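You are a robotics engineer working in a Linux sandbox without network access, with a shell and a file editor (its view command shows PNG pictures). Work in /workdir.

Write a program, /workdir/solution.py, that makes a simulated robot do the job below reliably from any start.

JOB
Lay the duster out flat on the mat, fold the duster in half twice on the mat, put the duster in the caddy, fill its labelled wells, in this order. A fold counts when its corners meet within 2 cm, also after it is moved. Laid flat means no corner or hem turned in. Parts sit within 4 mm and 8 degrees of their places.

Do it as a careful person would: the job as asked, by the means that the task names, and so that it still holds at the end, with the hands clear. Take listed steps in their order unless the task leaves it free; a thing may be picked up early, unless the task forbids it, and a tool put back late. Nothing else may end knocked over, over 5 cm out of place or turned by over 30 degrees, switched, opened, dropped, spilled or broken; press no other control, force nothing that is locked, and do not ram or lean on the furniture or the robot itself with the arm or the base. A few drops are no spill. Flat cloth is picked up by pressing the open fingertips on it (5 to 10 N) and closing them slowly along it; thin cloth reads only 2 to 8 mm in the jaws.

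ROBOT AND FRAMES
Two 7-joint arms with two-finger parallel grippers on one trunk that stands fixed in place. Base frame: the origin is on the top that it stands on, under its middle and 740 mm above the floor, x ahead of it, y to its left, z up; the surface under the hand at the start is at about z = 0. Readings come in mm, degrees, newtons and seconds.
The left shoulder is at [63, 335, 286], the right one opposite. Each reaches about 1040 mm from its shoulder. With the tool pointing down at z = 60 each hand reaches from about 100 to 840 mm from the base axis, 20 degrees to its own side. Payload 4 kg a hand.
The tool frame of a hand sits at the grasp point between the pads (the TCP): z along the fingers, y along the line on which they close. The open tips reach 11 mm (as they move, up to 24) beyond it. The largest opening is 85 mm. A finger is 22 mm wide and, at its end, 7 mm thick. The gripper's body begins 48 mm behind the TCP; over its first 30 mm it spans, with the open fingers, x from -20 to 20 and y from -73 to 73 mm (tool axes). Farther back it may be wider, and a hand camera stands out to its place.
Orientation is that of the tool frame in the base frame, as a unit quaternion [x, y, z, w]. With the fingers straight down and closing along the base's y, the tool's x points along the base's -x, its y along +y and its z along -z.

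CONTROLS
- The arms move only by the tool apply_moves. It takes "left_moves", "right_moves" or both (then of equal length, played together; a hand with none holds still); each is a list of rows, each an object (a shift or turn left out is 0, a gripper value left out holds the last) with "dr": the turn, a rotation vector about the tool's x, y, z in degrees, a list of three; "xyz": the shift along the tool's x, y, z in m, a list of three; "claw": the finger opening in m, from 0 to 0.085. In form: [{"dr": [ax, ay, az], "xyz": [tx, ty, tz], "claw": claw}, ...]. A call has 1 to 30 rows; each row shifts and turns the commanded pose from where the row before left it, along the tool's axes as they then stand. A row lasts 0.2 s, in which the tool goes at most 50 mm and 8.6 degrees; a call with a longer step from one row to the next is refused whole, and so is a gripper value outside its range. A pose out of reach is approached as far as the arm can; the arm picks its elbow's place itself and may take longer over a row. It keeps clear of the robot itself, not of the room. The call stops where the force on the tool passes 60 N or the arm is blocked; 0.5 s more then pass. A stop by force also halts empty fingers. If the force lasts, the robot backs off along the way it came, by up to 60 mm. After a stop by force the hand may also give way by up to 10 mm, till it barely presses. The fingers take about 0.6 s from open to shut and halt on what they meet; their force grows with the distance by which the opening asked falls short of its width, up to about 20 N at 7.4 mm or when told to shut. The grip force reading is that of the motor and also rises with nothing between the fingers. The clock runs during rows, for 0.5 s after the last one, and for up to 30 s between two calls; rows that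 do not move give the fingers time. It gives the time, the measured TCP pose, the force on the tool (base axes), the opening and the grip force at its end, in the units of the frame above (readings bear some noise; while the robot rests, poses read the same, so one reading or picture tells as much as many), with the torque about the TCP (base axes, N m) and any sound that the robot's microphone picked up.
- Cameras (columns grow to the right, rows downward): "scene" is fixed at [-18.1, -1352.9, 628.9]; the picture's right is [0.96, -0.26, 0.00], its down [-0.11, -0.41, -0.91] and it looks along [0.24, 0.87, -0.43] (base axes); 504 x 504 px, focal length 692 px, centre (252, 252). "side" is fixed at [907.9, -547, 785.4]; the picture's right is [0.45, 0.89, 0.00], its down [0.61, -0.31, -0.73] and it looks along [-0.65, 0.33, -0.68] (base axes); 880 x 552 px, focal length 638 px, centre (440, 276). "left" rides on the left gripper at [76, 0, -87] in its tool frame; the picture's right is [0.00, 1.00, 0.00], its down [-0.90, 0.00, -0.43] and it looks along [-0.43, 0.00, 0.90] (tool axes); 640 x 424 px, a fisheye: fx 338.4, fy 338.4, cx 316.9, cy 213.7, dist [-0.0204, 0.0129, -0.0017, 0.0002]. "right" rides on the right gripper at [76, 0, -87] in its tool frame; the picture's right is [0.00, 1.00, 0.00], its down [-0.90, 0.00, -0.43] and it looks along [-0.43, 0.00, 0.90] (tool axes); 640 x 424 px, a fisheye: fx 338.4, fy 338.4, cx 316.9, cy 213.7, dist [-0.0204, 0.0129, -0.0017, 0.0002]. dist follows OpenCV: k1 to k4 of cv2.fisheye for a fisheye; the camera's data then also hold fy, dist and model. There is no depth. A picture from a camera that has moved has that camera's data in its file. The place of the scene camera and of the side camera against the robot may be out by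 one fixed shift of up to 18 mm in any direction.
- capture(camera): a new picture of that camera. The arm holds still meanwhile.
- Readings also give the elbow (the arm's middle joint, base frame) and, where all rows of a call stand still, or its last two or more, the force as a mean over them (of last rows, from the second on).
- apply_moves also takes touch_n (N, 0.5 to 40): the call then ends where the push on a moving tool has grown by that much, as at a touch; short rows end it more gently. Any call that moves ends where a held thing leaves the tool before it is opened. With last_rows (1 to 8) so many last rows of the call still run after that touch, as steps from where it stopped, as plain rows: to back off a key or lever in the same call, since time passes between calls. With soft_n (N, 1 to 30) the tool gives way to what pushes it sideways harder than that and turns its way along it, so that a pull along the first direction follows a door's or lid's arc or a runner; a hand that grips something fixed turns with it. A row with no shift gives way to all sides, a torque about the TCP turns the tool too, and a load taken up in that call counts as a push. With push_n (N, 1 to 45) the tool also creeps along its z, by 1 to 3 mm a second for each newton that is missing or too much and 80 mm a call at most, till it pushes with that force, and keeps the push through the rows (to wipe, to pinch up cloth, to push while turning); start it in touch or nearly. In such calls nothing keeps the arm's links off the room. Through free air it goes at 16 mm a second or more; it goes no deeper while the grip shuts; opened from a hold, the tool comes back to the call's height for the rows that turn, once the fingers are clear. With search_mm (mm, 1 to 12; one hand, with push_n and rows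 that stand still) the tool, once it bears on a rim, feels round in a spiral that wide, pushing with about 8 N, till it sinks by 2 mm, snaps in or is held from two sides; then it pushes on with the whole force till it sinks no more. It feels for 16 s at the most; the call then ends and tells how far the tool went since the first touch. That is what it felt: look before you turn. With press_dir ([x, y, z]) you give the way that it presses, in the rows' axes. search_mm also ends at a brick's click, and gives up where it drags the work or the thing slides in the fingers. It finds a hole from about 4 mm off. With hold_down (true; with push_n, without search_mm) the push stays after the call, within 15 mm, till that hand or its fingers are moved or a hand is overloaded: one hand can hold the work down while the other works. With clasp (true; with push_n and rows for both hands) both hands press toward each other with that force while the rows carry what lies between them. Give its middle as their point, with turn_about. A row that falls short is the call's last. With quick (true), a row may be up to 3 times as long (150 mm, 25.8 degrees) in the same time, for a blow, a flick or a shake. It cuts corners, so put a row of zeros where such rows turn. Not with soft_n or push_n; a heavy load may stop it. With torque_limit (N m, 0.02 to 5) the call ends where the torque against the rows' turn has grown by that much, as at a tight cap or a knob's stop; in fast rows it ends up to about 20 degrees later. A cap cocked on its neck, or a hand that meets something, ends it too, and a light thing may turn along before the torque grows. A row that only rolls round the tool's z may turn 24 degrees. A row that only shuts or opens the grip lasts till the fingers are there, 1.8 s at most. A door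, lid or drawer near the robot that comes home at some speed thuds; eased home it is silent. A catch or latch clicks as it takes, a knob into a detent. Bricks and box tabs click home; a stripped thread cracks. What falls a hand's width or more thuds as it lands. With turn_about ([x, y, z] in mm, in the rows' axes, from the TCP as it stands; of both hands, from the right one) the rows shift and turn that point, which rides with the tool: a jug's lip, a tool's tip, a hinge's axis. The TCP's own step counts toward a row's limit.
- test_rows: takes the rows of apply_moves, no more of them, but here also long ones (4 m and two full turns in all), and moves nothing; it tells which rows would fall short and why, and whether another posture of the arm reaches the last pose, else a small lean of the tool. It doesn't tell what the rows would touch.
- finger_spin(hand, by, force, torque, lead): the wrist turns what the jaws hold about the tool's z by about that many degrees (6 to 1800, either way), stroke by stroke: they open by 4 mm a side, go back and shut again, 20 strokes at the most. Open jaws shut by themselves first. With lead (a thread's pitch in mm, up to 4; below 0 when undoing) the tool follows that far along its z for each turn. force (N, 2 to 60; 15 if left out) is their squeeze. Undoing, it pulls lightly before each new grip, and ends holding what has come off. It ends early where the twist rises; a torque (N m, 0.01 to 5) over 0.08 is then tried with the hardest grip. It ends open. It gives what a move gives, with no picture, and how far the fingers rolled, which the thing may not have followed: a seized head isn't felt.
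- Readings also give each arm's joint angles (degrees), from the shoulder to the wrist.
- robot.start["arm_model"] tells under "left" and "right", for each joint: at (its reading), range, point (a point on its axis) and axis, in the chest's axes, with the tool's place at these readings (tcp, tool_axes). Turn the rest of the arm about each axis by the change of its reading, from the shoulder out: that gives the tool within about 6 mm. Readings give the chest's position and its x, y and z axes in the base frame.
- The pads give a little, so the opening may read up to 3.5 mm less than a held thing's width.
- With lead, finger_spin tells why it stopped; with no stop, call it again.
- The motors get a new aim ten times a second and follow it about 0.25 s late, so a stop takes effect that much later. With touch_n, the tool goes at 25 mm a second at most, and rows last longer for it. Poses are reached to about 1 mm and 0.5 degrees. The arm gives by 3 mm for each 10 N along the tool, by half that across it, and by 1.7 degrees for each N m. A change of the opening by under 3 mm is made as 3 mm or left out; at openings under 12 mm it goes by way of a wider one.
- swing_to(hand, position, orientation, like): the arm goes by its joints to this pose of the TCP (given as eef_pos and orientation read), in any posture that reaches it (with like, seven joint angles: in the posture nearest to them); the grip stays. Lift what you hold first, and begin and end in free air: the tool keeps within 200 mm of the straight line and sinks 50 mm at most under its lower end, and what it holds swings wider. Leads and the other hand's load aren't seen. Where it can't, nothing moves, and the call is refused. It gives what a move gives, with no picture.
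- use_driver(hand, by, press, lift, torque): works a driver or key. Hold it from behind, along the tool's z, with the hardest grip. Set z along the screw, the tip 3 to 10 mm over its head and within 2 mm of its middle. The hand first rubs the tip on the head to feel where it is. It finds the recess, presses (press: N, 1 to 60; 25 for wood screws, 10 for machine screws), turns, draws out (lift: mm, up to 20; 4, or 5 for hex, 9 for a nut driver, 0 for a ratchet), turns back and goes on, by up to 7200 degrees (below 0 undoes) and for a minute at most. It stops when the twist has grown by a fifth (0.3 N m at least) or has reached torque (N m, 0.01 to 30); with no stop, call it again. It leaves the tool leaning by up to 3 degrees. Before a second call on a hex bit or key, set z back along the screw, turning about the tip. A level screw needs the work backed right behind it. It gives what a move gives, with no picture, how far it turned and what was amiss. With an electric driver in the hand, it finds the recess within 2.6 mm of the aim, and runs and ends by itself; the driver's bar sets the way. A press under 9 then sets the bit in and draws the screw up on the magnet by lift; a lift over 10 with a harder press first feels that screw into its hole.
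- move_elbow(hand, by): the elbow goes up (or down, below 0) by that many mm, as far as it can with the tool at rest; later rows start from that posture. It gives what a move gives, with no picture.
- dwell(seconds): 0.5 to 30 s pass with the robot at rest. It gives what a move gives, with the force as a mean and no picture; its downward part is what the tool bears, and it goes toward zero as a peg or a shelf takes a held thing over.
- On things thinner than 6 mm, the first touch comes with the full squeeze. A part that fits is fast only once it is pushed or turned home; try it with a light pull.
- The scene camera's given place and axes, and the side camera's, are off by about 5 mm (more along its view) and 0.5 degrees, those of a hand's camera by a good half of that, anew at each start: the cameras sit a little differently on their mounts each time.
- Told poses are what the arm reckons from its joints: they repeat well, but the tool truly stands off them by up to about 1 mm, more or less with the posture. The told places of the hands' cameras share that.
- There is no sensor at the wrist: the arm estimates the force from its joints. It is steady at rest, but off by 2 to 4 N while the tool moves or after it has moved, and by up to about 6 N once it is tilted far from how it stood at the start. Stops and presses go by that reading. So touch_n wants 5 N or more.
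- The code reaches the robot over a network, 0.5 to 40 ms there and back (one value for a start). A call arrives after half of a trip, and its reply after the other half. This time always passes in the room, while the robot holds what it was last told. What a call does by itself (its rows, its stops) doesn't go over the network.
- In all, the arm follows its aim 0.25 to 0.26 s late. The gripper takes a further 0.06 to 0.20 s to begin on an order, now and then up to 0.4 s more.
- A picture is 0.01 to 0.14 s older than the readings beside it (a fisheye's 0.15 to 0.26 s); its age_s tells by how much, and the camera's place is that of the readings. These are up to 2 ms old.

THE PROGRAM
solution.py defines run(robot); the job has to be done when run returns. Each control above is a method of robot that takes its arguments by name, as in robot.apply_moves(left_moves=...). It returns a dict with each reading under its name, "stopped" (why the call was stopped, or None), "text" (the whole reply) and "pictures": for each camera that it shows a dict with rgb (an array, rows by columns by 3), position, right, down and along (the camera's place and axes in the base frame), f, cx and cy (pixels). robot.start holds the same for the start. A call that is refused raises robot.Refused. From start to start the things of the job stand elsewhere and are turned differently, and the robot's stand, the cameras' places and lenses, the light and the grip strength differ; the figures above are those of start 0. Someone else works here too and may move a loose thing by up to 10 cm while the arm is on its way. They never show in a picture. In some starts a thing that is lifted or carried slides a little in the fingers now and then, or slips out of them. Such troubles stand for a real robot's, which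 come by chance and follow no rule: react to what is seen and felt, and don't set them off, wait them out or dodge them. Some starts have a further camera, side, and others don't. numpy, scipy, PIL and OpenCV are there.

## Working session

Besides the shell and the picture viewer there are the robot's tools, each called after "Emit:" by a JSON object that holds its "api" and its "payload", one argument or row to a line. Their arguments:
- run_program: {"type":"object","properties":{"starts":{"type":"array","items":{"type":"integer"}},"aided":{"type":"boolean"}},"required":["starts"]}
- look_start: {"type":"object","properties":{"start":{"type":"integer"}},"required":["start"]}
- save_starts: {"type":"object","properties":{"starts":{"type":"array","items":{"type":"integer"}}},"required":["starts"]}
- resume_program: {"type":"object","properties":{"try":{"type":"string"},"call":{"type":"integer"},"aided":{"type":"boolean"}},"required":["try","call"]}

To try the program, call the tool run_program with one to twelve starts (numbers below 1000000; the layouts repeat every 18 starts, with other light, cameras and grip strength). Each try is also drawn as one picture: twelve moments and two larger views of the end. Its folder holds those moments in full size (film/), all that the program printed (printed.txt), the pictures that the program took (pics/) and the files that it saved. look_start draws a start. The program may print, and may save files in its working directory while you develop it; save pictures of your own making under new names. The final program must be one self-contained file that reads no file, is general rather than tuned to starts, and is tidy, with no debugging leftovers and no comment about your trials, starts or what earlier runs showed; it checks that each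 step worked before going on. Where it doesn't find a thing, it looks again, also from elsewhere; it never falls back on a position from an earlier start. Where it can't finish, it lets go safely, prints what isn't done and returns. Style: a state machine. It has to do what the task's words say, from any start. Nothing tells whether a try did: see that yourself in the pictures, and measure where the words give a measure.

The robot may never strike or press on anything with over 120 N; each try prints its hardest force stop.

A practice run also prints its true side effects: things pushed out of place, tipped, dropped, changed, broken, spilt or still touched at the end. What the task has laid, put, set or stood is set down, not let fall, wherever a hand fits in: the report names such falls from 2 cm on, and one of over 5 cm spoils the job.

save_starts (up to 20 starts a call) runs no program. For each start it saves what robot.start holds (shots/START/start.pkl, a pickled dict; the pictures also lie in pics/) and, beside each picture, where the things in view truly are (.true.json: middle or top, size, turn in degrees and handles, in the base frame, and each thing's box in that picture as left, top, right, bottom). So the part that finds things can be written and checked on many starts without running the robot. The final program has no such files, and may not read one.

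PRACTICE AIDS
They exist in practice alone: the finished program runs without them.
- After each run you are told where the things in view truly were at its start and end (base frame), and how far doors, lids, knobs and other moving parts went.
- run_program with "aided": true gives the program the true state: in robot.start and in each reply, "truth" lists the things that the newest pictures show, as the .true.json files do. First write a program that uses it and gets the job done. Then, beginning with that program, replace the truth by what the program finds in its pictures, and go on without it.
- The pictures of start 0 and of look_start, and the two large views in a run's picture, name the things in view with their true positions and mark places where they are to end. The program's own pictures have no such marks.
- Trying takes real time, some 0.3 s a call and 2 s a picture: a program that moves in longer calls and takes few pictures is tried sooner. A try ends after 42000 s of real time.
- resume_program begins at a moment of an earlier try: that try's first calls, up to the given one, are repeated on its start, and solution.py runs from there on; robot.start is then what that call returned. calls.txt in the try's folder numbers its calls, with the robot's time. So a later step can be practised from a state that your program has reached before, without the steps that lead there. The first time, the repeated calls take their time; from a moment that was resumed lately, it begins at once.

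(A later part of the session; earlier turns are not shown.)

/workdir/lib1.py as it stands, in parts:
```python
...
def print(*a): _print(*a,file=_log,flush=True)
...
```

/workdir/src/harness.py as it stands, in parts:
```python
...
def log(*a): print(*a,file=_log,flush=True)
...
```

```bash
cd /workdir && cat src/p5_job.py && cat src/harness.py && cat build.py r2.sh r3.sh l2.sh res.py
```

```text
# ---------------------------------------------------------------- looking round

HOVER = 155.0                                  # a TCP height at which a hand clears all the items
HEAPED, RUMPLED, OPEN, FLAT, HALVED, QUARTERED, STOWED = range(7)


class Bench:
    """What is known of the things on the bench, and the ways to look at them."""

    def __init__(self, robot):
        self.arms = Arms(robot)
        self.mount = np.zeros(6)
        self.white = np.ones(3)
        self.caddy = None
        self.places = {}            # each item's foot and axis
        self.filled = []            # the items that stand in their wells
        self.stage = HEAPED         # how far the duster has got
        self.shape = None           # the duster as last seen
        self.lead = 45.0            # the heading of the folded duster's closed corner

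    def view(self, picture=None):
        picture = picture or self.arms.robot.capture(camera="right")["pictures"]["right"]
        return View(picture, self.arms.frame, self.mount, self.white)

    def view_from(self, *poses, **others):
        """Take the right hand, open, through the poses and look."""
        self.arms.move(right=[(*pose, 85) for pose in poses], rest=1, slack=40, **others)
        self.arms.raise_elbow("right")
        return self.view()

    def overhead(self, middle, height):
        """The pose from which the picture is centred on a place and the fingers hide little."""
        return by_camera(at(middle, height), down(90, -13))

    def ground(self, points):
        """The height of what a thing rests on at these places."""
        in_tray = np.abs(self.caddy.local(points)[..., :2]).max(-1) < Caddy.TRAY
        return np.where(in_tray, self.heap() - 8, np.where(self.caddy.distance(points) < 0, Caddy.TOP, 0.0))

    def heap(self):
        return {HEAPED: 56.0, STOWED: 22.0}.get(self.stage, 12.0)

    def first_look(self):
        """Find the caddy, learn from its wells how the camera sits, and give the pictures taken."""
        arms = self.arms
        aside = heading_of(arms.place("left") - arms.foot("left")) - 8
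        parked = at(arms.foot("left") + along(aside) * 300, 330), down(aside)
        view, out = self.view(), heading_of(arms.place("right") - arms.foot("right"))
        for turn, reach in ((0, 560), (30, 500), (-25, 500), (15, 400)):
            if find_wells(view):
                break
            view = self.view_from((at(arms.foot("right") + along(out + turn) * reach, 300), down(out + turn)),
                                  left=[parked])
        wells = find_wells(view)
        if not wells:
            raise Trouble("the caddy was not found")
        caddy = Caddy.through(wells)
        row = caddy.place(0, Caddy.ROW)
        out = heading_of(row - arms.foot("right"))
        ahead = out + wrap(caddy.heading - out, 180)
        pictures = [view.picture]
        for turn, height in ((-90, 150), (10, 300), (90, 150)):
            arms.go(right=(at(row, height), down(ahead + turn)), left=parked, rest=1)
            pictures.append(self.view().picture)
        self.mount, misfit = calibrate(pictures, arms.frame)
        wells = find_wells(self.view(pictures[-1]))
        if misfit > 0.8 or not wells:
            raise Trouble("the pictures of the wells do not agree")
        self.white = table_colour([self.view(picture) for picture in pictures[1:]], Caddy.through(wells))
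        return pictures

    def find_frame(self, wells_picture):
        """Find the mat and work in its frame from now on; give the picture that showed it."""
        arms = self.arms
        caddy = Caddy.through(find_wells(self.view(wells_picture)))
        toward = heading_of(caddy.middle)
        for ahead, left, height in ((270, 60, 470), (230, 110, 520), (330, 20, 520)):
            lookout = along(toward) * ahead + along(toward + 90) * left
            view = self.view_from(by_camera(at(lookout, height), down(toward + 90, -13)))
            mat = find_mat(view)
            if mat:
                toward = heading_of(caddy.middle - mat[0])
                arms.frame = Frame(mat[0], toward + wrap(mat[1] - toward, 90))
                self.caddy = Caddy.through(find_wells(self.view(wells_picture)))
                return view.picture
        raise Trouble("the mat was not found")

    def check_caddy(self, view):
        """Make sure from a view, or from others, where the caddy stands; True if it has not moved."""
        empty = [name for name in Caddy.WELLS if name not in self.filled]

        def in_place(view):
            wells = trace_wells(view, self.caddy)
            return sum(span(wells[name], self.caddy.well(name)) < 5 for name in empty if name in wells)

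        for side in (None, 0, 70, -70):
            if side is not None:
                view = self.view_from(self.overhead(self.caddy.place(side - 30, 130), 320))
            wells = {name: place for name, place in find_wells(view, 2).items() if name in empty}
            found = Caddy.through(wells) if len(wells) > 1 else None
            if in_place(view) >= min(2, len(empty)):
                self.caddy = found if len(wells) > 2 else self.caddy
                return True
            if found and abs(wrap(found.heading - self.caddy.heading)) < 45:
                for name in self.filled:
                    self.places[name] = at(found.well(name), Caddy.FLOOR), UP
                self.caddy = found
                return False
        raise Trouble("the caddy was not found")

    def find_items(self, views):
        """Find the items that are not in their wells, from more sides where the views leave doubt."""
        lookouts = [by_camera([470, 0, 340], down(10, 8)), by_camera([420, 150, 360], down(-60, 5)),
                    self.overhead([220, 60], 470), by_camera([560, 200, 330], down(20, 0)),
                    by_camera([330, -60, 330], down(70, 0))]
        missing = [name for name in ITEMS if name not in self.filled]
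        for count, lookout in enumerate(lookouts):
            views.append(self.view_from(lookout))
            for name in list(missing) if len(views) > 2 else ():
                foot, axis, score, lead = find_item(views[-3:], ITEMS[name], np.array([330.0, 80, 0]), 360, self.ground)
                if score > 0.33 and lead > 0.1 - 0.03 * count:
                    self.places[name] = foot, axis
                    missing.remove(name)
            if not missing:
                return
        raise Trouble(f"the {missing[0]} was not found")


# ---------------------------------------------------------------- moving the items

SPOTS = [np.array([u, v, 0.0]) for u in range(590, 220, -24) for v in range(-70, 330, 24)]


def in_the_way(foot):
    """Whether a thing at this place would hinder the work with the duster."""
    return foot[0] < 335 or foot[1] < 250


def upright_pose(hold, foot, camera):
    """The hand's pose in which an item, held so, stands on a place."""
    rot = down(camera, math.degrees(math.atan2(-hold[1][0], -hold[1][2])))
    return foot - rot.apply(hold[0]), rot


class Porter(Bench):
    """Takes the items with the right hand, carries them and stands them down.

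    A hold is an item's foot and axis in the tool frame.
    """

    def posts(self, but):
        """The things that the hand has to keep clear of, as upright posts."""
        posts = [(self.arms.foot("right"), 55, 340), (self.arms.frame.from_base([0, 0, 0]), 80, 900)]
        for name, (foot, axis) in self.places.items():
            item = ITEMS[name]
            if name != but and axis[2] > 0.7:
                posts.append((foot, item.width / 2, foot[2] + item.height + 2))
            elif name != but:
                posts += [(foot + axis * item.height * share, item.width / 2 + 4, foot[2] + item.width / 2)
                          for share in (0.1, 0.37, 0.63, 0.9)]
        return posts

    def room_at(self, pose, name, gap, hold=None):
        """How much room the right hand has at a pose, with the item in it if a hold is given."""
        hand = pose[0] + pose[1].apply(hand_points(round(gap)))
        load = [pose[0] + pose[1].apply(item_points(ITEMS[name], *hold))] if hold else []
        return min(room(np.vstack([hand, *load]), self.posts(name), self.caddy, self.heap()), hand[:, 2].min() + 14)

    def can_be_at(self, pose, name, least):
        """Whether the open hand has this much room at a pose, and gets there from above."""
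        return (self.room_at(pose, name, ITEMS[name].width + 20) > least
                and all(self.arms.reaches("right", (place, pose[1])) for place in (pose[0], at(pose[0], HOVER))))

    def grasps(self, name, for_well):
        """The ways to take an item, as (cost, pose)."""
        item, (foot, axis) = ITEMS[name], self.places[name]
        out = heading_of(foot - self.arms.foot("right"))
        if axis[2] > 0.7:
            best = self.caddy.heading + 20 if for_well else out
            return [(0.12 * lean + 0.02 * abs(wrap(out + turn - best)),
                     (foot + UP * item.grip, down(out + turn, lean)))
                    for lean in ((0,) if for_well else (0, 10, 20, 28, 36)) for turn in range(-135, 136, 15)]
        choices = []
        for lean, bank, side, share in itertools.product(range(-24, 45, 8), (0, -12, 12), (0, 180), (0.53, 0.68, 0.33)):
            rot = tip_over(heading_of(axis) + 90, bank) * down(heading_of(axis) + side, lean, heading_of(axis))
            middle = foot + axis * min(item.height * share, item.grip)
            floor = foot[2] - item.width / 2 + 3 + (item.width / 2 + 14) * abs(rot.apply([0, 1, 0])[2])
            back = max(0.0, (by_tips(at(middle, floor), rot, item.width)[0][2] - middle[2]) / -rot.apply(UP)[2])
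            cost = 0.2 * abs(lean - 28) + 0.3 * abs(bank) + side / 30 + 30 * abs(share - 0.53)
            choices.append((cost, (middle - rot.apply(UP) * back, rot)))
        return choices

    def grasp_pose(self, name, least, for_well=False):
        gap = ITEMS[name].width + 20
        choices = [(cost - min(self.room_at(pose, name, gap), 16), pose) for cost, pose in self.grasps(name, for_well)]
        return next((pose for _, pose in sorted(choices, key=lambda choice: choice[0])
                     if self.can_be_at(pose, name, least)), None)

    def free_spots(self, name):
        """Places where an item can stand, the best first."""
        others = self.posts(name)
        here = self.arms.place("right")
        free = [spot for spot in SPOTS if self.caddy.distance(spot) > 62
                and all(span(spot, foot) > radius + 52 for foot, radius, _ in others)]
        if self.stage == STOWED:
            return sorted(free, key=lambda spot: span(spot, here))
        return sorted(free, key=lambda spot: span(spot, here) + 2000 if in_the_way(spot)
                      else 2 * abs(spot[1] - min(310, 560 - spot[0] / 2)) - spot[0])

    def spot_pose(self, name, hold):
        """A pose in which the held item stands on a free place, or failing that lies there easy to take."""
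        arms = self.arms
        start = arms.pose("right")
        camera = attitude(start[1])[0]
        turns = sorted(range(-180, 180, 15), key=abs)
        spots = self.free_spots(name)
        standing = (upright_pose(hold, spot, camera + turn) for spot in spots for turn in turns)
        headings = (heading_of(spots[0] - arms.foot("right")) + side for side in (100, -100, 130, -130))
        yaws = [Rotation.from_euler("z", heading - heading_of(start[1].apply(hold[1])), degrees=True)
                for heading in headings]
        lying = ((at(spot, ITEMS[name].width / 2) - (yaw * start[1]).apply(hold[0] + hold[1] * 50), yaw * start[1])
                 for spot in spots if spot[1] < 280 for yaw in yaws)
        for pose in itertools.chain(standing, lying):
            if self.can_be_at(pose, name, 8) and self.room_at(pose, name, ITEMS[name].width, hold) > 12:
                way = arms.between("right", start, pose)
                if all(arms.reaches("right", way(share)) for share in (0.3, 0.55, 0.8)):
                    return pose
        raise Trouble(f"there is no free place for the {name}")

    def sight(self, name, grasp):
        """Look at an item from above the pose to take it in; True if it is where it was thought to be."""
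        item, (foot, axis) = ITEMS[name], self.places[name]
        above = at(grasp[0], HOVER + foot[2]), grasp[1]
        aside = above[0] + at(grasp[1].apply([50, 0, 0]), 0), grasp[1]
        roomy = self.room_at(aside, name, 85) > 10 and self.arms.reaches("right", aside)
        find = find_standing if axis[2] > 0.7 else find_lying
        middle = foot + axis * item.height / 2
        *place, score = find([self.view_from(aside if roomy else above)], item, middle, 110, self.ground)
        in_place = span(place[0], foot) < 9 and place[1] @ axis > 0.98
        if score < (0.12 if in_place else 0.22):
            raise Trouble(f"the {name} is not where it was")
        self.places[name] = tuple(place)
        return in_place

    def take(self, name, pose):
        """Lower the hand round an item, grip it and give the hold."""
        arms, item = self.arms, ITEMS[name]
        arms.move(right=[(at(pose[0], HOVER + self.places[name][0][2]), pose[1], item.width + 20)])
        if arms.go(right=pose, step=10, touch_n=15):
            raise Trouble(f"the hand met something at the {name}")
        arms.go(right=pose)
        arms.go(right=(None, None, 0), rest=1)
        foot, axis = self.places[name]
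        place, rot = arms.pose("right")
        flat = np.array([1, 0, 1])
        hold = rot.inv().apply(foot - place) * flat, unit(rot.inv().apply(axis) * flat)
        return self.check_hold(name, hold)[0]

    def check_hold(self, name, hold):
        """Look how the item sits in the fingers; give the hold, whether it is as it was, and the view."""
        if abs(self.arms.gap("right") - ITEMS[name].width) > 5:
            raise Trouble(f"the {name} is not in the hand")
        view = self.view()
        seen = find_held(view, ITEMS[name], self.arms.pose("right"), hold)
        same = np.linalg.norm(seen[0] - hold[0]) < 4 and seen[1] @ hold[1] > math.cos(math.radians(4))
        return hold if same else seen, same, view

    def carry(self, name, hold, end):
        """Carry the held item to a little above a pose, as low as the things on the way allow."""
        arms, item = self.arms, ITEMS[name]
        start = arms.pose("right")
        base = max(start[0][2], end[0][2]) + 18
        bends = [np.array([u, v, 0.0]) for u in (230, 290, 360, 450) for v in (0, 120, 220, 290)]

        def length(bend):
            return span(start[0], bend) + span(bend, end[0])

        heights = (0, 24), (0, 10), (24, 10), (60, 10), (110, 10)
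        for (lift, margin), bend in itertools.product(heights, [None, *sorted(bends, key=length)[:9]]):
            way = [(at(place, base + lift), rot) for place, rot in (start, end)]
            if bend is not None:
                turned = arms.between("right", *way)(span(start[0], bend) / length(bend))[1]
                way.insert(1, (at(bend, base + lift), turned))
            least = min(margin, *(self.room_at(pose, name, item.width, hold) - 1 for pose in (way[0], way[-1])))
            if all(self.room_at(arms.between("right", *leg)(share), name, item.width, hold) > least
                   for leg in zip(way, way[1:]) for share in np.linspace(0, 1, 14)):
                break
        arms.move(right=[*way, (end[0] + UP * 18, end[1])], step=22, rest=1)

    def let_go(self, name):
        arms = self.arms
        arms.go(right=(None, None, ITEMS[name].width + 18), rest=1)
        arms.go(right=(at(arms.place("right"), HOVER), None), step=30)

    def stand_down(self, name, hold):
        """Stand the held item on a free place."""
        arms = self.arms
        pose = self.spot_pose(name, hold)
        self.carry(name, hold, pose)
        spot, upright = pose[0] + pose[1].apply(hold[0]), pose[1].apply(hold[1])[2] > 0.7
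        for _ in range(3):
            hold, same, _ = self.check_hold(name, hold)
            if same or not upright:
                break
            pose = upright_pose(hold, spot, attitude(pose[1])[0])
            arms.move(right=[(arms.place("right") + UP * 8, None), (pose[0] + UP * 12, pose[1])], step=15, rest=1)
        if not arms.go(right=(pose[0] + UP, pose[1]), step=5, touch_n=12):
            arms.settle("right")
        place, rot = arms.pose("right")
        self.places[name] = place + rot.apply(hold[0]), UP if upright else rot.apply(hold[1])
        self.let_go(name)

    def insert(self, name, hold):
        """Stand the held item in its well; False if it has slid in the fingers on the way."""
        arms, caddy, item = self.arms, self.caddy, ITEMS[name]
        beside = at(caddy.well(name) + along(caddy.heading + 90) * (50 + item.width / 2), 0)
        self.carry(name, hold, upright_pose(hold, beside, caddy.heading))
        hold, same, view = self.check_hold(name, hold)
        well = trace_disc(view, caddy.well(name), Caddy.WELLS[name][1])
        if not same or well is None:
            self.stand_down(name, hold)
            return False
        place, rot = upright_pose(hold, well, caddy.heading)
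        arms.move(right=[(at(arms.place("right"), place[2] + 14), rot), (place + UP * 14, rot)], step=15, rest=1)
        hold, same, _ = self.check_hold(name, hold)
        if not same:
            self.stand_down(name, hold)
            return False
        for height in (7, 4):
            arms.go(right=(place + UP * height, rot))
        seated = place[2] - Caddy.TOP + Caddy.FLOOR
        for _ in range(2):
            arms.go(right=(at(place, seated - 2), rot), step=4, touch_n=8)
            if arms.place("right")[2] > seated + 8:
                arms.call("apply_moves", right_moves=[{}] * 3, push_n=9, search_mm=5)
            if arms.place("right")[2] < seated + 8:
                self.places[name] = at(well, Caddy.FLOOR), UP
                self.let_go(name)
                return True
            arms.go(right=(place + UP * 5, rot))
        self.stand_down(name, self.check_hold(name, hold)[0])
        return False
import pickle, time, json, traceback
STATE=None
_log=open('log.txt','w')
def log(*a): print(*a,file=_log,flush=True)
np.set_printoptions(precision=1,suppress=True,linewidth=200)
_UV=Frame((110,-103,0),-45)
class Spy:
    def __init__(s,r): s.r=r; s.start=r.start; s.Refused=r.Refused; s.n=0; s.last=r.start; s.truth={}; s.note(r.start)
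    def note(s,L):
        for t in L.get('truth') or []: s.truth[t['name']+('_top' if 'top' in t else '')]=t
    def __getattr__(s,name):
        def f(**kw):
            if time.time()-T0>LIMIT or s.n>900: raise SystemError('harness limit')
            try: L=getattr(s.r,name)(**kw)
            except s.r.Refused as e:
                log('REFUSED',name,e); raise
            s.n+=1; s.note(L)
            if name=='capture':
                log(f'#{s.n} capture',kw['camera'],_dust(L)); _items(L,s)
                if False: json.dump(L['truth'],open(f'truth_{s.n:03d}.json','w'))
                return L
            if name=='test_rows': log(f'#{s.n} test',L['text'][:300]); return L
            s.last=L
            hs=[h for h in HANDS if h+'_moves' in kw or kw.get('hand')==h] or HANDS
            for h in hs:
                log(f"#{s.n} t={L['clock']:.1f} {name[:2]} {h[0]} {_UV.from_base(L[h+'_eef_pos'])} F={_UV.turn.inv().apply(L[h+'_wrist_force'])} gap={L[h+'_finger_gap']} J={np.round(L[h+'_joint angles']).astype(int)}",L['stopped'] or '')
            ex=[l for l in L['text'].split('\n') if not re.match(r'(clock|left_|right_|chest|truth)',l)]
            ex=' '.join(ex).strip()
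            if ex: log('     >',ex[:400])
            d=_dust(L)
            if d and d!=getattr(s,'_d',None) : log('     ',d)
            s.__dict__['_d']=d
            return L
        if name.startswith('_'): raise AttributeError(name)
        return f
import re
def _items(L,s):
    seen=s.__dict__.setdefault('_i',{})
    for t in L.get('truth') or []:
        if any(k in t['name'] for k in('oil','polish','grease','brush')) or t['name']=='caddy' and 'centre' in t:
            now=(_UV.from_base(t['centre']),t.get('tilt',0)); was=seen.get(t['name'])
            if was is None or np.abs(was[0]-now[0]).max()>2 or abs(was[1]-now[1])>2: log('      true',t['name'],now[0],'tilt',now[1]); seen[t['name']]=now
def _dust(L):
    for t in L.get('truth') or []:
        if t['name']=='duster':
            c=np.array(t['own_corners']);d=c[:,None]-c[None]
            return f"own {np.round(_UV.from_base(c)).astype(int).tolist()} D {np.linalg.norm(d[...,:2],axis=-1).max():.0f}/{np.linalg.norm(d,axis=-1).max():.0f} open {t['lies_open']} top {t['top_z']}"
    return ''
STOP=None; FIRST=None; NOREC=True
def _wrap(name):
    f=globals()[name]
    def g(*a,**k):
        r=f(*a,**k)
        if name=='find_cloth' and r is not None: log('   cloth',np.round(r.corners[:,:2]).astype(int).tolist(),'sides',r.sides,'area',round(r.area/360**2,3),'blunt',r.bluntness)
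        elif name in('find_standing','find_lying'): log('  ',name[5:],a[1].width,r[0],round(heading_of(r[1])),round(r[2],2))
        elif name=='find_held': log('   held',a[1].width,r[0],'was',a[3][0],'tilt',round(math.degrees(math.atan2(r[1][0],-r[1][2])-math.atan2(a[3][1][0],-a[3][1][2])),1))
        elif name=='trace_disc':
            if sys._getframe(1).f_code.co_name not in('<dictcomp>','trace_wells'): log('   disc',a[1],r)
        else: log('  ',name,r)
        return r
    globals()[name]=g
import sys
for _n in('find_cloth','cloth_tip','find_standing','find_lying','find_held','trace_disc','calibrate','find_mat'): _wrap(_n)
def _dump(job):
    d={k:v for k,v in job.__dict__.items() if k not in('arms',)}
    def pl(v): return ('obj',type(v).__name__,v.__dict__) if type(v).__name__ in('Caddy','Shape') else v
    return {k:pl(v) for k,v in d.items()},job.arms.frame.__dict__,job.model
def make(robot):
    robot=Spy(robot); state='survey'
    if STATE:
        state,n,(d,fr,model)=pickle.loads(STATE); robot.start.update(model); robot.n=n
    job=Job(robot); job.model={k:robot.start[k] for k in('arm_model','chest position')}
    if STATE:
        for k,v in d.items():
            if isinstance(v,tuple) and v and isinstance(v[0],str) and v[0]=='obj': o=object.__new__(globals()[v[1]]); o.__dict__=v[2]; v=o
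            setattr(job,k,v)
        job.arms.frame.__dict__=fr
        if 'lead' not in d and job.stage: job.stage+=1
    for nm in [n for n in STATES if hasattr(job,n)]:
        def w(f=getattr(job,nm),nm=nm):
            log(f'== {nm} after call {robot.n} rt={time.time()-T0:.0f} cpu={time.process_time():.0f}')
            d=_dump(job); d=({k:v for k,v in d[0].items() if not callable(v) and k!='troubles'},)+d[1:]
            pickle.dump((nm,robot.n,d),open(f'state_{robot.n:03d}_{nm}.pkl','wb'))
            if nm==STOP or nm=='recover' and STOP and NOREC: return 'done'
            try: return f()
            except Trouble as t:
                log('!! TROUBLE',t)
                for c in ('side','right'):
                    if SNAP and c in CAMS: robot.capture(camera=c)
                raise
        setattr(job,nm,w)
    return job,FIRST or state
SNAP=False; LIMIT=2600; CAMS=['right']
STATES=['recover','survey','park','smooth','lay_anew','check','spread','fold_once','fold_twice','put_in','fill']
T0=time.time()
def run(robot):
    if 'side' in robot.start.get('pictures',{}) or STATE: CAMS.append('side')
    job,state=make(robot)
    try: job.run(state)
    except Trouble: pass
    except Exception: log(traceback.format_exc())
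    log(f'== end rt={time.time()-T0:.0f}')
def resume(robot,n=None):
    CAMS.append('side'); job,state=make(robot); job.arms.robot.n=n or job.arms.robot.n; return job,job.arms
def guarded(f):
    def run(robot):
        try: f(robot)
        except Exception: log(traceback.format_exc())
    return run
import sys,glob,os,pickle,re
# usage: build.py final | dev [harness] [state.pkl]
parts=''.join(open(f).read().rstrip('\n')+'\n\n\n' for f in sorted(glob.glob('/workdir/src/p*.py'))).rstrip('\n')+'\n'
open('/workdir/main.py','w').write(parts)
if sys.argv[1]=='final': out=parts
else:
    out=parts+'\n\n'+open('/workdir/src/harness.py').read()
    st=open(sys.argv[3],'rb').read() if len(sys.argv)>3 else None
    out+=f'\nSTATE={st!r}\n'
    if len(sys.argv)>2 and sys.argv[2]!='-': out+=open(sys.argv[2]).read()
open('/workdir/solution.py','w').write(out)
compile(out,'solution.py','exec')
# build for a fold-2 resume: r2.sh RUN CALL [stop]
python build.py dev - $(ls runs/$1/state_$(printf %03d $2)_*.pkl | tail -1) && sed -i "s/^STOP=None/STOP=\"${3:-put_in}\"/" solution.py
# r3.sh extra RUN CALL
python build.py dev $1 $(ls runs/$2/state_$(printf %03d $3)_*.pkl | tail -1)
# compact fold-2 trace: corners, top, gaps
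for r in "$@"; do echo "--- $r"; awk '/== fold_twice/{p=1} /== (put_in|recover|end)/{if(p)exit} p{ if($0~/ ap l /){l=$0; sub(/.*gap=/,"",l); sub(/ .*/,"",l)} if($0~/ ap r /){r=$0; sub(/.*ap r /,"",r); g=r; sub(/ F=.*/,"",r); sub(/.*gap=/,"",g); sub(/ .*/,"",g)} if($0~/own \[\[/&&$0!~/capture/){o=$0; sub(/.*own /,"",o); sub(/ open [0-9.]*/,"",o); print " " o " L" l " R" g " " r} if($0~/PAT|^!!|cloth_tip|cloth \[/)print }' runs/$r/log.txt | sed -E 's/, /,/g; s/ +/ /g; s/\[ /[/g'; done
import sys,re,glob,collections,numpy as np
def rel(c,rot=0):
    a=np.radians(rot); R=np.array([[np.cos(a),-np.sin(a),0],[np.sin(a),np.cos(a),0],[0,0,1]]); return str(np.round((c[1:]-c[0])@R.T).astype(int).tolist()).replace(' ','')
for d in sorted(sum((glob.glob(f'runs/{a}_*') if '_' not in a else ['runs/'+a] for a in sys.argv[1:]),[]),key=lambda d:(d[:8],int(d.split('start')[1]))):
    out=[]; c=None; T=collections.Counter(); it={}; seen=set(); st=''
    for l in open(d+'/log.txt'):
        m=re.search(r'own (\[\[.*\]\]) D (\S+)',l)
        if m: c=np.array(eval(m[1])); D=m[2]
        if l.startswith('=='):
            w=l.split(); st=w[1]+'#'+(w[4] if len(w)>4 else '')
            if w[1]=='put_in' and 'p' not in seen: seen.add('p'); out.append(f'mat A{c[0,:2].tolist()} {rel(c)} {D}')
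            if w[1]=='lay_anew': out.append(st)
            if w[1]=='end' and c is not None: out.append(f'end {rel(c,90)} {D}')
        if l.startswith('!!'):
            k=l[11:].strip().replace('a move was stopped: stopped in row','row')[:44]; T[k]+=1
            if T[k]==1: out.append(f'<{st} {k}>')
        m=re.search(r'true (tool oil|polish|grease|round).*\[([^\]]*)\] tilt (\d+)',l)
        if m: it[m[1]]=float(m[2].split()[2])
    ok=sum(abs(it.get(k,0)-z)<1.5 for k,z in (('tool oil',58),('polish',27),('grease',44),('round',57)))
    print(d[5:],f'wells {ok}',' '.join(out))
```

```bash
cd /workdir && python res.py 141; sh l2.sh 141_start1 | tail -30
```

```text
141_start0 wells 0 <fold_twice#104 the strip's hanging corner was not caught> lay_anew#135 <lay_anew#135 the left hand has no cloth> lay_anew#152 <lay_anew#152 row 3 (left hand): the held thing left the t> lay_anew#169 lay_anew#186 lay_anew#203 end [[-68,352,0],[-76,364,-3],[1,14,-1]] 372/372
141_start1 wells 0 <park#11 row 11 (right hand): the held thing left the> <fold_twice#118 a move fell short of its pose> end [[2,9,4],[-2,12,6],[-17,6,-1]] 19/20
141_start2 wells 4 <spread#64 row 4 (left hand): the held thing left the t> mat A[-17, 54] [[10,-5,5],[16,-7,8],[4,8,0]] 19/21 end [[7,6,3],[17,7,6],[5,4,-1]] 19/20
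141_start5 wells 0 <fold_twice#103 a move fell short of its pose> end [[7,0,1],[2,5,5],[-8,6,-1]] 16/16
141_start6 wells 4 mat A[-17, 65] [[11,-8,1],[19,-9,3],[22,18,-2]] 28/28 end [[14,-1,1],[23,1,4],[4,2,-3]] 23/24
141_start7 wells 4 <spread#64 row 4 (left hand): the held thing left the t> mat A[-6, 59] [[5,-8,2],[13,-8,6],[7,7,-2]] 17/18 end [[7,-1,3],[20,-1,6],[8,4,-2]] 20/21
141_start9 wells 0 <fold_twice#102 row 4 (left hand): the held thing left the t> <fold_twice#124 a move fell short of its pose> end [[31,357,-1],[28,363,-3],[-7,9,-1]] 364/364
141_start10 wells 0 <fold_twice#97 a move fell short of its pose> <recover#114 row 1 (left hand): the arm was blocked (hand> end [[-3,5,1],[-3,13,4],[-8,7,-2]] 13/14
141_start11 wells 0 <fold_twice#100 a move fell short of its pose> end [[-5,5,2],[-10,11,5],[-7,6,-1]] 14/15
141_start15 wells 0 <fold_twice#109 a move fell short of its pose> end [[-6,-3,0],[-4,7,4],[-10,7,-2]] 12/12
141_start16 wells 0 <fold_twice#104 a move fell short of its pose> end [[-5,-1,3],[-5,7,5],[-7,10,-2]] 12/12
141_start17 wells 0 <fold_twice#97 a move fell short of its pose> <recover#125 row 1 (left hand): the arm was blocked (hand> end [[-11,-8,1],[-13,16,4],[-1,8,-2]] 25/25
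--- 141_start1
 [[-107,47,5],[253,48,4],[258,57,1],[-103,66,3]] D 365/365 top 34.0 L6.8 R85.1 [339.4 81.2 89. ]
 [[-90,43,5],[259,116,1],[260,124,1],[-87,62,3]] D 358/359 top 102.0 L4.9 R85.1 [339.4 81.2 89. ]
 cloth_tip [258.3 117.6 2. ]
 [[-90,43,5],[257,116,1],[252,132,1],[-87,62,3]] D 355/355 top 102.0 L4.9 R33.4 [242.8 133.5 33.7]
 [[-90,43,5],[250,113,6],[253,133,1],[-86,62,3]] D 355/355 top 103.0 L4.9 R1.9 [243. 133.4 33.7]
 [[-75,38,5],[274,117,5],[277,129,1],[-73,57,3]] D 364/364 top 103.0 L4.9 R85.1 [339.5 80.7 89.3]
 cloth_tip [277.1 130.1 2. ]
 [[-67,36,5],[273,124,3],[279,134,2],[-66,54,3]] D 359/359 top 103.0 L4.9 R2.3 [258.1 146.2 33.5]
 [[-35,54,5],[309,49,55],[314,54,58],[-30,72,3]] D 349/353 top 60.0 L4.9 R2.3 [313.2 90.9 59.2]
 [[0,48,5],[180,52,136],[180,59,146],[4,66,3]] D 181/229 top 146.0 L4.9 R2.3 [184.1 90.4 145.3]
 cloth_tip [1.2 51.9 5. ]
 cloth_tip [13.5 228. 10. ]
 [[-1,49,5],[42,45,58],[39,52,68],[4,66,3]] D 43/75 top 72.0 L5.3 R2.7 [44.8 80.3 70.9]
 cloth_tip [2.2 51.5 5. ]
 [[-4,50,6],[16,42,23],[16,54,41],[1,68,3]] D 30/43 top 41.0 L5.3 R2.7 [14.4 80.3 32.3]
 [[-10,64,3],[4,67,27],[16,76,42],[-4,81,3]] D 28/48 top 42.0 L5.3 R19.8 [15. 91.8 34. ]
 [[-9,64,4],[7,69,33],[56,73,33],[-4,81,3]] D 66/72 top 33.0 L5.3 R19.8 [-30.3 39.4 101.4]
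!! TROUBLE a move fell short of its pose
```

```bash
cd /workdir && for r in 1 5 15 17; do echo "--- $r"; grep -B14 -m1 'TROUBLE a move fell' runs/141_start$r/log.txt | cut -c1-220; done; grep -A30 -m1 'TROUBLE a move fell' runs/141_start15/log.txt | cut -c1-220
```

```text
--- 1
     > left joints allow a turn about the tool's z of: [340.0, -140.0] right joints allow a turn about the tool's z of: [0.0, -280.0]
      own [[-1, 49, 5], [42, 45, 58], [39, 52, 68], [4, 66, 3]] D 43/75 open 0.26 top 72.0
#134 capture right own [[-1, 49, 5], [42, 45, 58], [39, 52, 68], [4, 66, 3]] D 43/75 open 0.26 top 72.0
   cloth_tip [ 2.2 51.5  5. ]
#135 t=254.3 ap l [ 27.9 212.8  42.1] F=[ -1.1 -20.6   1.5] gap=5.3 J=[ 44  33  -6 127 -10  14 -85] 
#135 t=254.3 ap r [14.4 80.3 32.3] F=[ 0.4 25.5 -0.2] gap=2.7 J=[102  52  10 110  25  57 -70] 
     > left joints allow a turn about the tool's z of: [340.0, -140.0] right joints allow a turn about the tool's z of: [0.0, -90.0]
      own [[-4, 50, 6], [16, 42, 23], [16, 54, 41], [1, 68, 3]] D 30/43 open 0.26 top 41.0
#136 t=256.8 ap r [15.  91.8 34. ] F=[ 0.4 -0.4  1.9] gap=19.8 J=[102  51  10 110  26  57 -70] 
     > right hand out of reach, approached as far as the arm can: row 1 (row 1: the arm can't take that pose from this posture; short by 0.0 mm and 3.0 degrees) right joints allow a turn about the tool's z of: [0.0, -280
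      own [[-10, 64, 3], [4, 67, 27], [16, 76, 42], [-4, 81, 3]] D 28/48 open 0.26 top 42.0
#137 t=258.7 ap r [-30.3  39.4 101.4] F=[-1.1  0.4 -0.4] gap=19.8 J=[100  43  -4 108  26  72 -79] 
     > right joints allow a turn about the tool's z of: [0.0, -80.0]
      own [[-9, 64, 4], [7, 69, 33], [56, 73, 33], [-4, 81, 3]] D 66/72 open 0.26 top 33.0
!! TROUBLE a move fell short of its pose
--- 5
   cloth_tip [ 12.1 218.2  10. ]
#122 t=238.8 ap l [ 60.7 204.4  79.5] F=[ -0.3 -30.4  -0.5] gap=4.3 J=[ 42  30  -8 118  -9  26 -86] 
#122 t=238.8 ap r [49.1 75.4 70. ] F=[ 0.8 28.7  1. ] gap=2.4 J=[107  45  20 117  22  53 -61] 
     > left joints allow a turn about the tool's z of: [340.0, -140.0] right joints allow a turn about the tool's z of: [0.0, -280.0]
      own [[5, 40, 4], [31, 51, 48], [40, 45, 65], [9, 50, 3]] D 36/71 open 0.26 top 74.0
#123 capture right own [[5, 40, 4], [31, 51, 48], [40, 45, 65], [9, 50, 3]] D 36/71 open 0.26 top 74.0
   cloth_tip [ 5.  43.1  5. ]
#124 t=240.0 ap l [ 25.8 206.5  42.4] F=[  0.4 -37.1   0. ] gap=4.3 J=[ 44  32  -7 127  -8  14 -87] 
#124 t=240.0 ap r [16.1 76.4 32.3] F=[ 1.4 36.3  1.5] gap=2.4 J=[101  51   9 111  26  56 -71] 
     > left joints allow a turn about the tool's z of: [340.0, -140.0] right joints allow a turn about the tool's z of: [0.0, -80.0]
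      own [[4, 40, 4], [6, 39, 19], [12, 42, 36], [8, 50, 3]] D 11/34 open 0.25 top 37.0
#125 t=242.6 ap r [15.3 93.1 34.1] F=[-1.6 -1.3  1. ] gap=20.4 J=[101  51  10 110  27  56 -71] 
     > right hand out of reach, approached as far as the arm can: row 1 (row 1: the arm can't take that pose from this posture; short by 0.0 mm and 4.0 degrees) right joints allow a turn about the tool's z of: [10.0, -28
      own [[-6, 64, 5], [-2, 69, 30], [15, 74, 46], [-1, 74, 3]] D 23/47 open 0.25 top 46.0
!! TROUBLE a move fell short of its pose
--- 15
     > left joints allow a turn about the tool's z of: [330.0, -140.0] right joints allow a turn about the tool's z of: [10.0, -280.0]
      own [[-8, 62, 4], [48, 57, 61], [50, 52, 59], [0, 71, 3]] D 59/81 open 0.27 top 71.0
#121 capture right own [[-8, 62, 4], [48, 57, 61], [50, 52, 59], [0, 71, 3]] D 59/81 open 0.27 top 71.0
   cloth_tip [-6.9 63.4  5. ]
#122 t=253.4 ap l [ 17.5 228.4  43.2] F=[ -0.8 -15.6   0.1] gap=3.9 J=[ 45  32  -2 128 -20  15 -72] 
#122 t=253.4 ap r [ 4.1 95.5 32.3] F=[ 1.1 14.4  1.3] gap=2.4 J=[102  52  11 107  24  59 -67] 
     > left joints allow a turn about the tool's z of: [340.0, -150.0] right joints allow a turn about the tool's z of: [0.0, -100.0]
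      own [[-6, 61, 5], [11, 57, 21], [13, 54, 18], [3, 71, 3]] D 20/25 open 0.25 top 33.0
#123 t=256.0 ap r [  5.7 103.9  33.8] F=[ 0.4 -0.5  1.2] gap=20.4 J=[101  52  12 106  24  59 -67] 
     > right joints allow a turn about the tool's z of: [10.0, -280.0]
      own [[-8, 65, 5], [-6, 75, 24], [6, 70, 29], [-1, 75, 3]] D 16/29 open 0.26 top 33.0
#124 t=257.9 ap r [-41.1  60.2 102.3] F=[-1.2 -0.6  1.3] gap=20.4 J=[103  45   3 103  22  73 -70] 
     > right joints allow a turn about the tool's z of: [0.0, -100.0]
      own [[-8, 65, 4], [-6, 75, 24], [6, 70, 29], [-1, 75, 3]] D 16/29 open 0.26 top 33.0
!! TROUBLE a move fell short of its pose
--- 17
   cloth_tip [ 20.5 239.2  10. ]
#116 t=231.6 ap l [ 67.7 222.5  79.5] F=[ -2.8 -28.    0.4] gap=4.8 J=[ 44  30  -2 118 -17  27 -76] 
#116 t=231.6 ap r [49.6 93.8 71.2] F=[ 1.4 27.   0.3] gap=2.4 J=[104  46  19 115  23  55 -60] 
     > left joints allow a turn about the tool's z of: [330.0, -140.0] right joints allow a turn about the tool's z of: [10.0, -280.0]
      own [[2, 64, 5], [41, 59, 67], [84, 66, 68], [10, 65, 3]] D 82/103 open 0.27 top 74.0
#117 capture right own [[2, 64, 5], [41, 59, 67], [84, 66, 68], [10, 65, 3]] D 82/103 open 0.27 top 74.0
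   cloth_tip [ 4.3 66.2  5. ]
#118 t=232.8 ap l [ 33.7 227.   41.9] F=[ -0.1 -33.7   0.3] gap=4.8 J=[ 44  33  -3 126 -17  16 -76] 
#118 t=232.8 ap r [17.5 96.7 32.3] F=[ 1.1 33.9  0.2] gap=2.4 J=[103  52  14 109  23  56 -64] 
     > left joints allow a turn about the tool's z of: [340.0, -150.0] right joints allow a turn about the tool's z of: [0.0, -100.0]
      own [[1, 64, 5], [11, 61, 32], [52, 77, 37], [9, 66, 3]] D 52/61 open 0.26 top 37.0
#119 t=235.3 ap r [ 18.2 112.6  34.2] F=[-1.8 -1.3  0.2] gap=20.3 J=[103  52  16 108  24  55 -65] 
     > right hand out of reach, approached as far as the arm can: row 1 (row 1: the arm can't take that pose from this posture; short by 0.0 mm and 4.0 degrees) right joints allow a turn about the tool's z of: [0.0, -280
      own [[-2, 76, 5], [5, 93, 41], [23, 91, 18], [6, 76, 3]] D 29/41 open 0.25 top 41.0
!! TROUBLE a move fell short of its pose
!! TROUBLE a move fell short of its pose
== recover after call 124 rt=491 cpu=7
#125 t=259.5 ap l [ 18.1 236.2  43.2] F=[ 0.4 -0.4 -1.6] gap=25.5 J=[ 46  31   0 129 -20  14 -73] 
#125 t=259.5 ap r [-40.9  60.  102.2] F=[-1.4 -0.3  1.3] gap=42.3 J=[103  45   3 103  22  73 -70] 
     > left joints allow a turn about the tool's z of: [340.0, -150.0] right joints allow a turn about the tool's z of: [0.0, -100.0]
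      own [[-8, 65, 5], [-11, 71, 5], [-1, 70, 9], [-1, 75, 3]] D 12/12 open 0.26 top 31.0
#126 t=261.8 ap l [ 18.4 236.  183.4] F=[-1.1 -0.6  0.2] gap=25.5 J=[ 54  12   9 119 -10  43 -84] 
#126 t=261.8 ap r [-41.6  59.5 184. ] F=[-0.3 -1.7  1.8] gap=42.3 J=[103  36   2 100  22  84 -66] 
     > left joints allow a turn about the tool's z of: [350.0, -100.0] right joints allow a turn about the tool's z of: [40.0, -120.0]
      own [[-8, 65, 5], [-11, 71, 5], [-1, 69, 9], [-1, 75, 3]] D 12/12 open 0.27 top 33.0
#127 t=263.3 ap l [  2.8 250.5 214.5] F=[14.8 12.2 -2.5] gap=85.2 J=[ 48  10   7 114 -10  55 -60] 
#127 t=263.3 ap r [ 45.4  94.3 206.6] F=[-16.4 -12.6   3.4] gap=85.2 J=[ 85  28  10 101  14  82 -64] 
     > right hand out of reach, approached as far as the arm can: row 5 (row 5: the arm would meet the other arm; short by 11.0 mm and 4.0 degrees) left joints allow a turn about the tool's z of: [110.0, -120.0] right jo
!! TROUBLE a move fell short of its pose
== recover after call 127 rt=500 cpu=7
#128 t=264.3 ap l [  2.7 250.5 214.8] F=[15.6 12.6 -2.7] gap=85.2 J=[ 48  10   7 114 -10  55 -60] 
#128 t=264.3 ap r [ 45.6  94.4 206.8] F=[-16.2 -12.5   3.2] gap=85.2 J=[ 85  28  10 101  14  82 -65] 
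     > left joints allow a turn about the tool's z of: [110.0, -120.0] right joints allow a turn about the tool's z of: [140.0, -260.0]
#129 t=265.0 ap l [  2.7 250.5 214.8] F=[15.6 12.6 -2.8] gap=85.2 J=[ 48  10   7 114 -10  55 -60] 
#129 t=265.0 ap r [ 45.6  94.4 206.8] F=[-16.1 -12.4   3.2] gap=85.2 J=[ 85  28  10 101  14  82 -65] 
     > left joints allow a turn about the tool's z of: [110.0, -120.0] right joints allow a turn about the tool's z of: [140.0, -260.0]
#130 t=265.8 ap l [ -1.6 252.  218.4] F=[17.3 10.6 -4.8] gap=85.2 J=[ 48  10   7 114  -9  56 -56] 
#130 t=265.8 ap r [ 44.7  95.3 208.2] F=[-17.3 -12.    6.7] gap=85.2 J=[ 85  28  10 101  14  82 -65] 
     > right hand out of reach, approached as far as the arm can: row 1 (row 1: the arm would meet the other arm; short by 23.0 mm and 8.0 degrees) left joints allow a turn about the tool's z of: [100.0, -120.0] right jo
!! TROUBLE a move fell short of its pose
== recover after call 130 rt=501 cpu=7
#131 t=266.7 ap l [ -1.4 251.9 218.7] F=[17.6 11.  -4.4] gap=85.2 J=[ 48  10   7 114  -9  56 -56] 
#131 t=266.7 ap r [ 44.9  95.2 208.2] F=[-17.1 -12.3   6.6] gap=85.2 J=[ 85  28  10 101  14  82 -65] 
     > left joints allow a turn about the tool's z of: [100.0, -120.0] right joints allow a turn about the tool's z of: [140.0, -250.0]
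#132 t=267.4 ap l [ -1.6 251.9 218.6] F=[17.6 11.  -4.5] gap=85.2 J=[ 48  10   7 114  -9  56 -56] 
#132 t=267.4 ap r [ 44.9  95.2 208.2] F=[-17.  -12.2   6.6] gap=85.2 J=[ 85  28  10 101  14  82 -65] 
```

```bash
cd /workdir && cat > tens.py <<'E'
import sys,re,glob,numpy as np
for d in sorted(sum((glob.glob(f'runs/{a}_*') if '_' not in a else ['runs/'+a] for a in sys.argv[1:]),[])):
    on=False; L={}; out=[]
    for l in open(d+'/log.txt'):
        if l.startswith('== fold_twice'): on=True
        elif l.startswith('==') and on: break
        m=re.match(r'#(\d+) t=\S+ ap ([lr]) \[([^\]]*)\] F=\[([^\]]*)\] gap=(\S+)',l)
        if on and m:
            L[m[2]]=(m[1],np.array(m[3].split(),float),np.array(m[4].split(),float),float(m[5]))
            if m[2]=='r' and 'l' in L and L['l'][0]==m[1] and L['r'][3]<5:
                out.append(f"dv {L['l'][1][1]-L['r'][1][1]:.0f} F {L['l'][2][1]:.0f}/{L['r'][2][1]:.0f} g {L['l'][3]}")
    print(d[5:],' | '.join(out))
E
python tens.py 140 141; diff keep/src_139/p4_cloth.py src/p4_cloth.py; python res.py 140
```

```text
140_start12 dv 126 F -2/4 g 4.0 | dv 127 F -6/6 g 4.0 | dv 130 F -10/9 g 4.4 | dv 128 F -12/16 g 4.4 | dv 128 F -15/18 g 4.4
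140_start13 dv 127 F -4/3 g 4.1 | dv 128 F -5/5 g 4.1 | dv 132 F -7/8 g 4.1 | dv 130 F -13/11 g 4.3 | dv 130 F -12/12 g 4.3
140_start14 dv 125 F -4/2 g 6.0 | dv 138 F 2/-3 g 0.0
140_start3 dv 121 F -8/11 g 4.3 | dv 123 F -13/14 g 4.3 | dv 129 F -16/16 g 4.3 | dv 127 F -26/25 g 4.9 | dv 128 F -29/25 g 4.9
140_start4 dv 126 F -4/2 g 5.9 | dv 129 F -6/4 g 5.9 | dv 133 F -6/6 g 6.4 | dv 134 F -4/5 g 5.3 | dv 133 F -2/2 g 5.3
140_start8 dv 129 F -2/1 g 3.8 | dv 130 F -4/1 g 3.8 | dv 132 F -6/5 g 3.8 | dv 129 F -8/8 g 3.8 | dv 129 F -11/7 g 3.8
141_start0 
141_start1 dv 125 F -7/8 g 4.9 | dv 132 F -10/11 g 4.9 | dv 132 F -18/19 g 5.3 | dv 132 F -21/26 g 5.3
141_start10 dv 125 F -7/6 g 4.4 | dv 131 F -12/13 g 4.4 | dv 131 F -22/23 g 4.4 | dv 132 F -24/27 g 4.4
141_start11 dv 127 F -5/9 g 4.5 | dv 132 F -11/10 g 4.5 | dv 131 F -19/18 g 4.8 | dv 132 F -20/20 g 4.8
141_start15 dv 130 F -4/6 g 3.6 | dv 134 F -7/7 g 3.6 | dv 133 F -12/13 g 3.9 | dv 133 F -16/14 g 3.9
141_start16 dv 126 F -7/8 g 4.4 | dv 132 F -11/10 g 4.8 | dv 132 F -20/18 g 4.8 | dv 134 F -23/20 g 4.8
141_start17 dv 121 F -10/12 g 4.5 | dv 129 F -16/16 g 4.8 | dv 129 F -28/27 g 4.8 | dv 130 F -34/34 g 4.8
141_start2 dv 136 F -0/1 g 2.4 | dv 138 F -0/-2 g 2.4 | dv 135 F 0/-1 g 2.4 | dv 135 F -1/-1 g 2.4
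141_start5 dv 122 F -8/10 g 4.3 | dv 128 F -15/14 g 4.3 | dv 129 F -30/29 g 4.3 | dv 130 F -37/36 g 4.3
141_start6 dv 134 F -1/1 g 4.9 | dv 138 F -4/5 g 2.7 | dv 135 F -6/6 g 2.7 | dv 134 F -6/8 g 2.7
141_start7 dv 129 F -4/4 g 6.0 | dv 139 F -5/5 g 3.6 | dv 136 F -6/3 g 3.6 | dv 135 F -6/4 g 3.6
141_start9 dv 128 F -4/6 g 6.0 | dv 143 F 1/0 g 0.0
90c90
< INTO_TRAY = (-150, 150, 55, -60), (-90, 95, 65, -80), (-30, 38, 65, -90), (30, -20, 55, -90), (70, -58, 22, -90)
---
> INTO_TRAY = (-130, 175, 55, -65), (-66, 118, 65, -85), (-12, 54, 65, -95), (40, -10, 55, -95), (76, -54, 22, -95)
95,96c95,96
<     "left": [(155, 42, 0, 8), (115, 72, -8, 10), (66, 104, -8, 14), (6, 120, -5, 14),
<              (-62, 98, -8, 10), (-120, 55, -10, 6), (-156, 17, -10, 4)],
---
>     "left": [(140, 42, 0, 8), (110, 72, -8, 10), (66, 104, -8, 14), (6, 120, -5, 14),
>              (-62, 98, -6, 10), (-120, 55, -6, 8), (-156, 17, -6, 6)],
100c100
< FROM_HEMS = {"left": 163.0, "right": 35.0}
---
> FROM_HEMS = {"left": 163.0, "right": 31.0}
140_start3 wells 0 <fold_twice#105 a move fell short of its pose> end [[3,-5,1],[-3,-1,3],[-6,6,-2]] 14/14
140_start4 wells 4 mat A[-5, 74] [[0,2,1],[8,4,5],[6,9,-2]] 10/10 end [[2,11,2],[14,11,5],[7,4,-2]] 18/19
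140_start8 wells 4 mat A[-11, 75] [[9,9,2],[8,10,8],[5,10,-2]] 13/15 end [[-7,19,0],[6,21,4],[6,7,-2]] 21/22
140_start12 wells 4 mat A[-7, 75] [[-1,5,2],[11,14,14],[8,6,-2]] 18/23 end [[-3,12,1],[9,20,6],[10,2,-2]] 22/23
140_start13 wells 4 <park#12 row 5 (right hand): the held thing left the > <park#43 row 21 (right hand): the held thing left the> mat A[-8, 70] [[-3,13,2],[7,18,7],[8,6,-2]] 19/20 <fill#170 row 9 (right hand): the held thing left the > end [[-2,15,1],[9,18,5],[7,1,-2]] 20/21
140_start14 wells 0 <fold_twice#103 row 3 (left hand): the held thing left the t> <fold_twice#125 a move fell short of its pose> end [[51,355,0],[48,357,-4],[-8,5,-2]] 360/360
```

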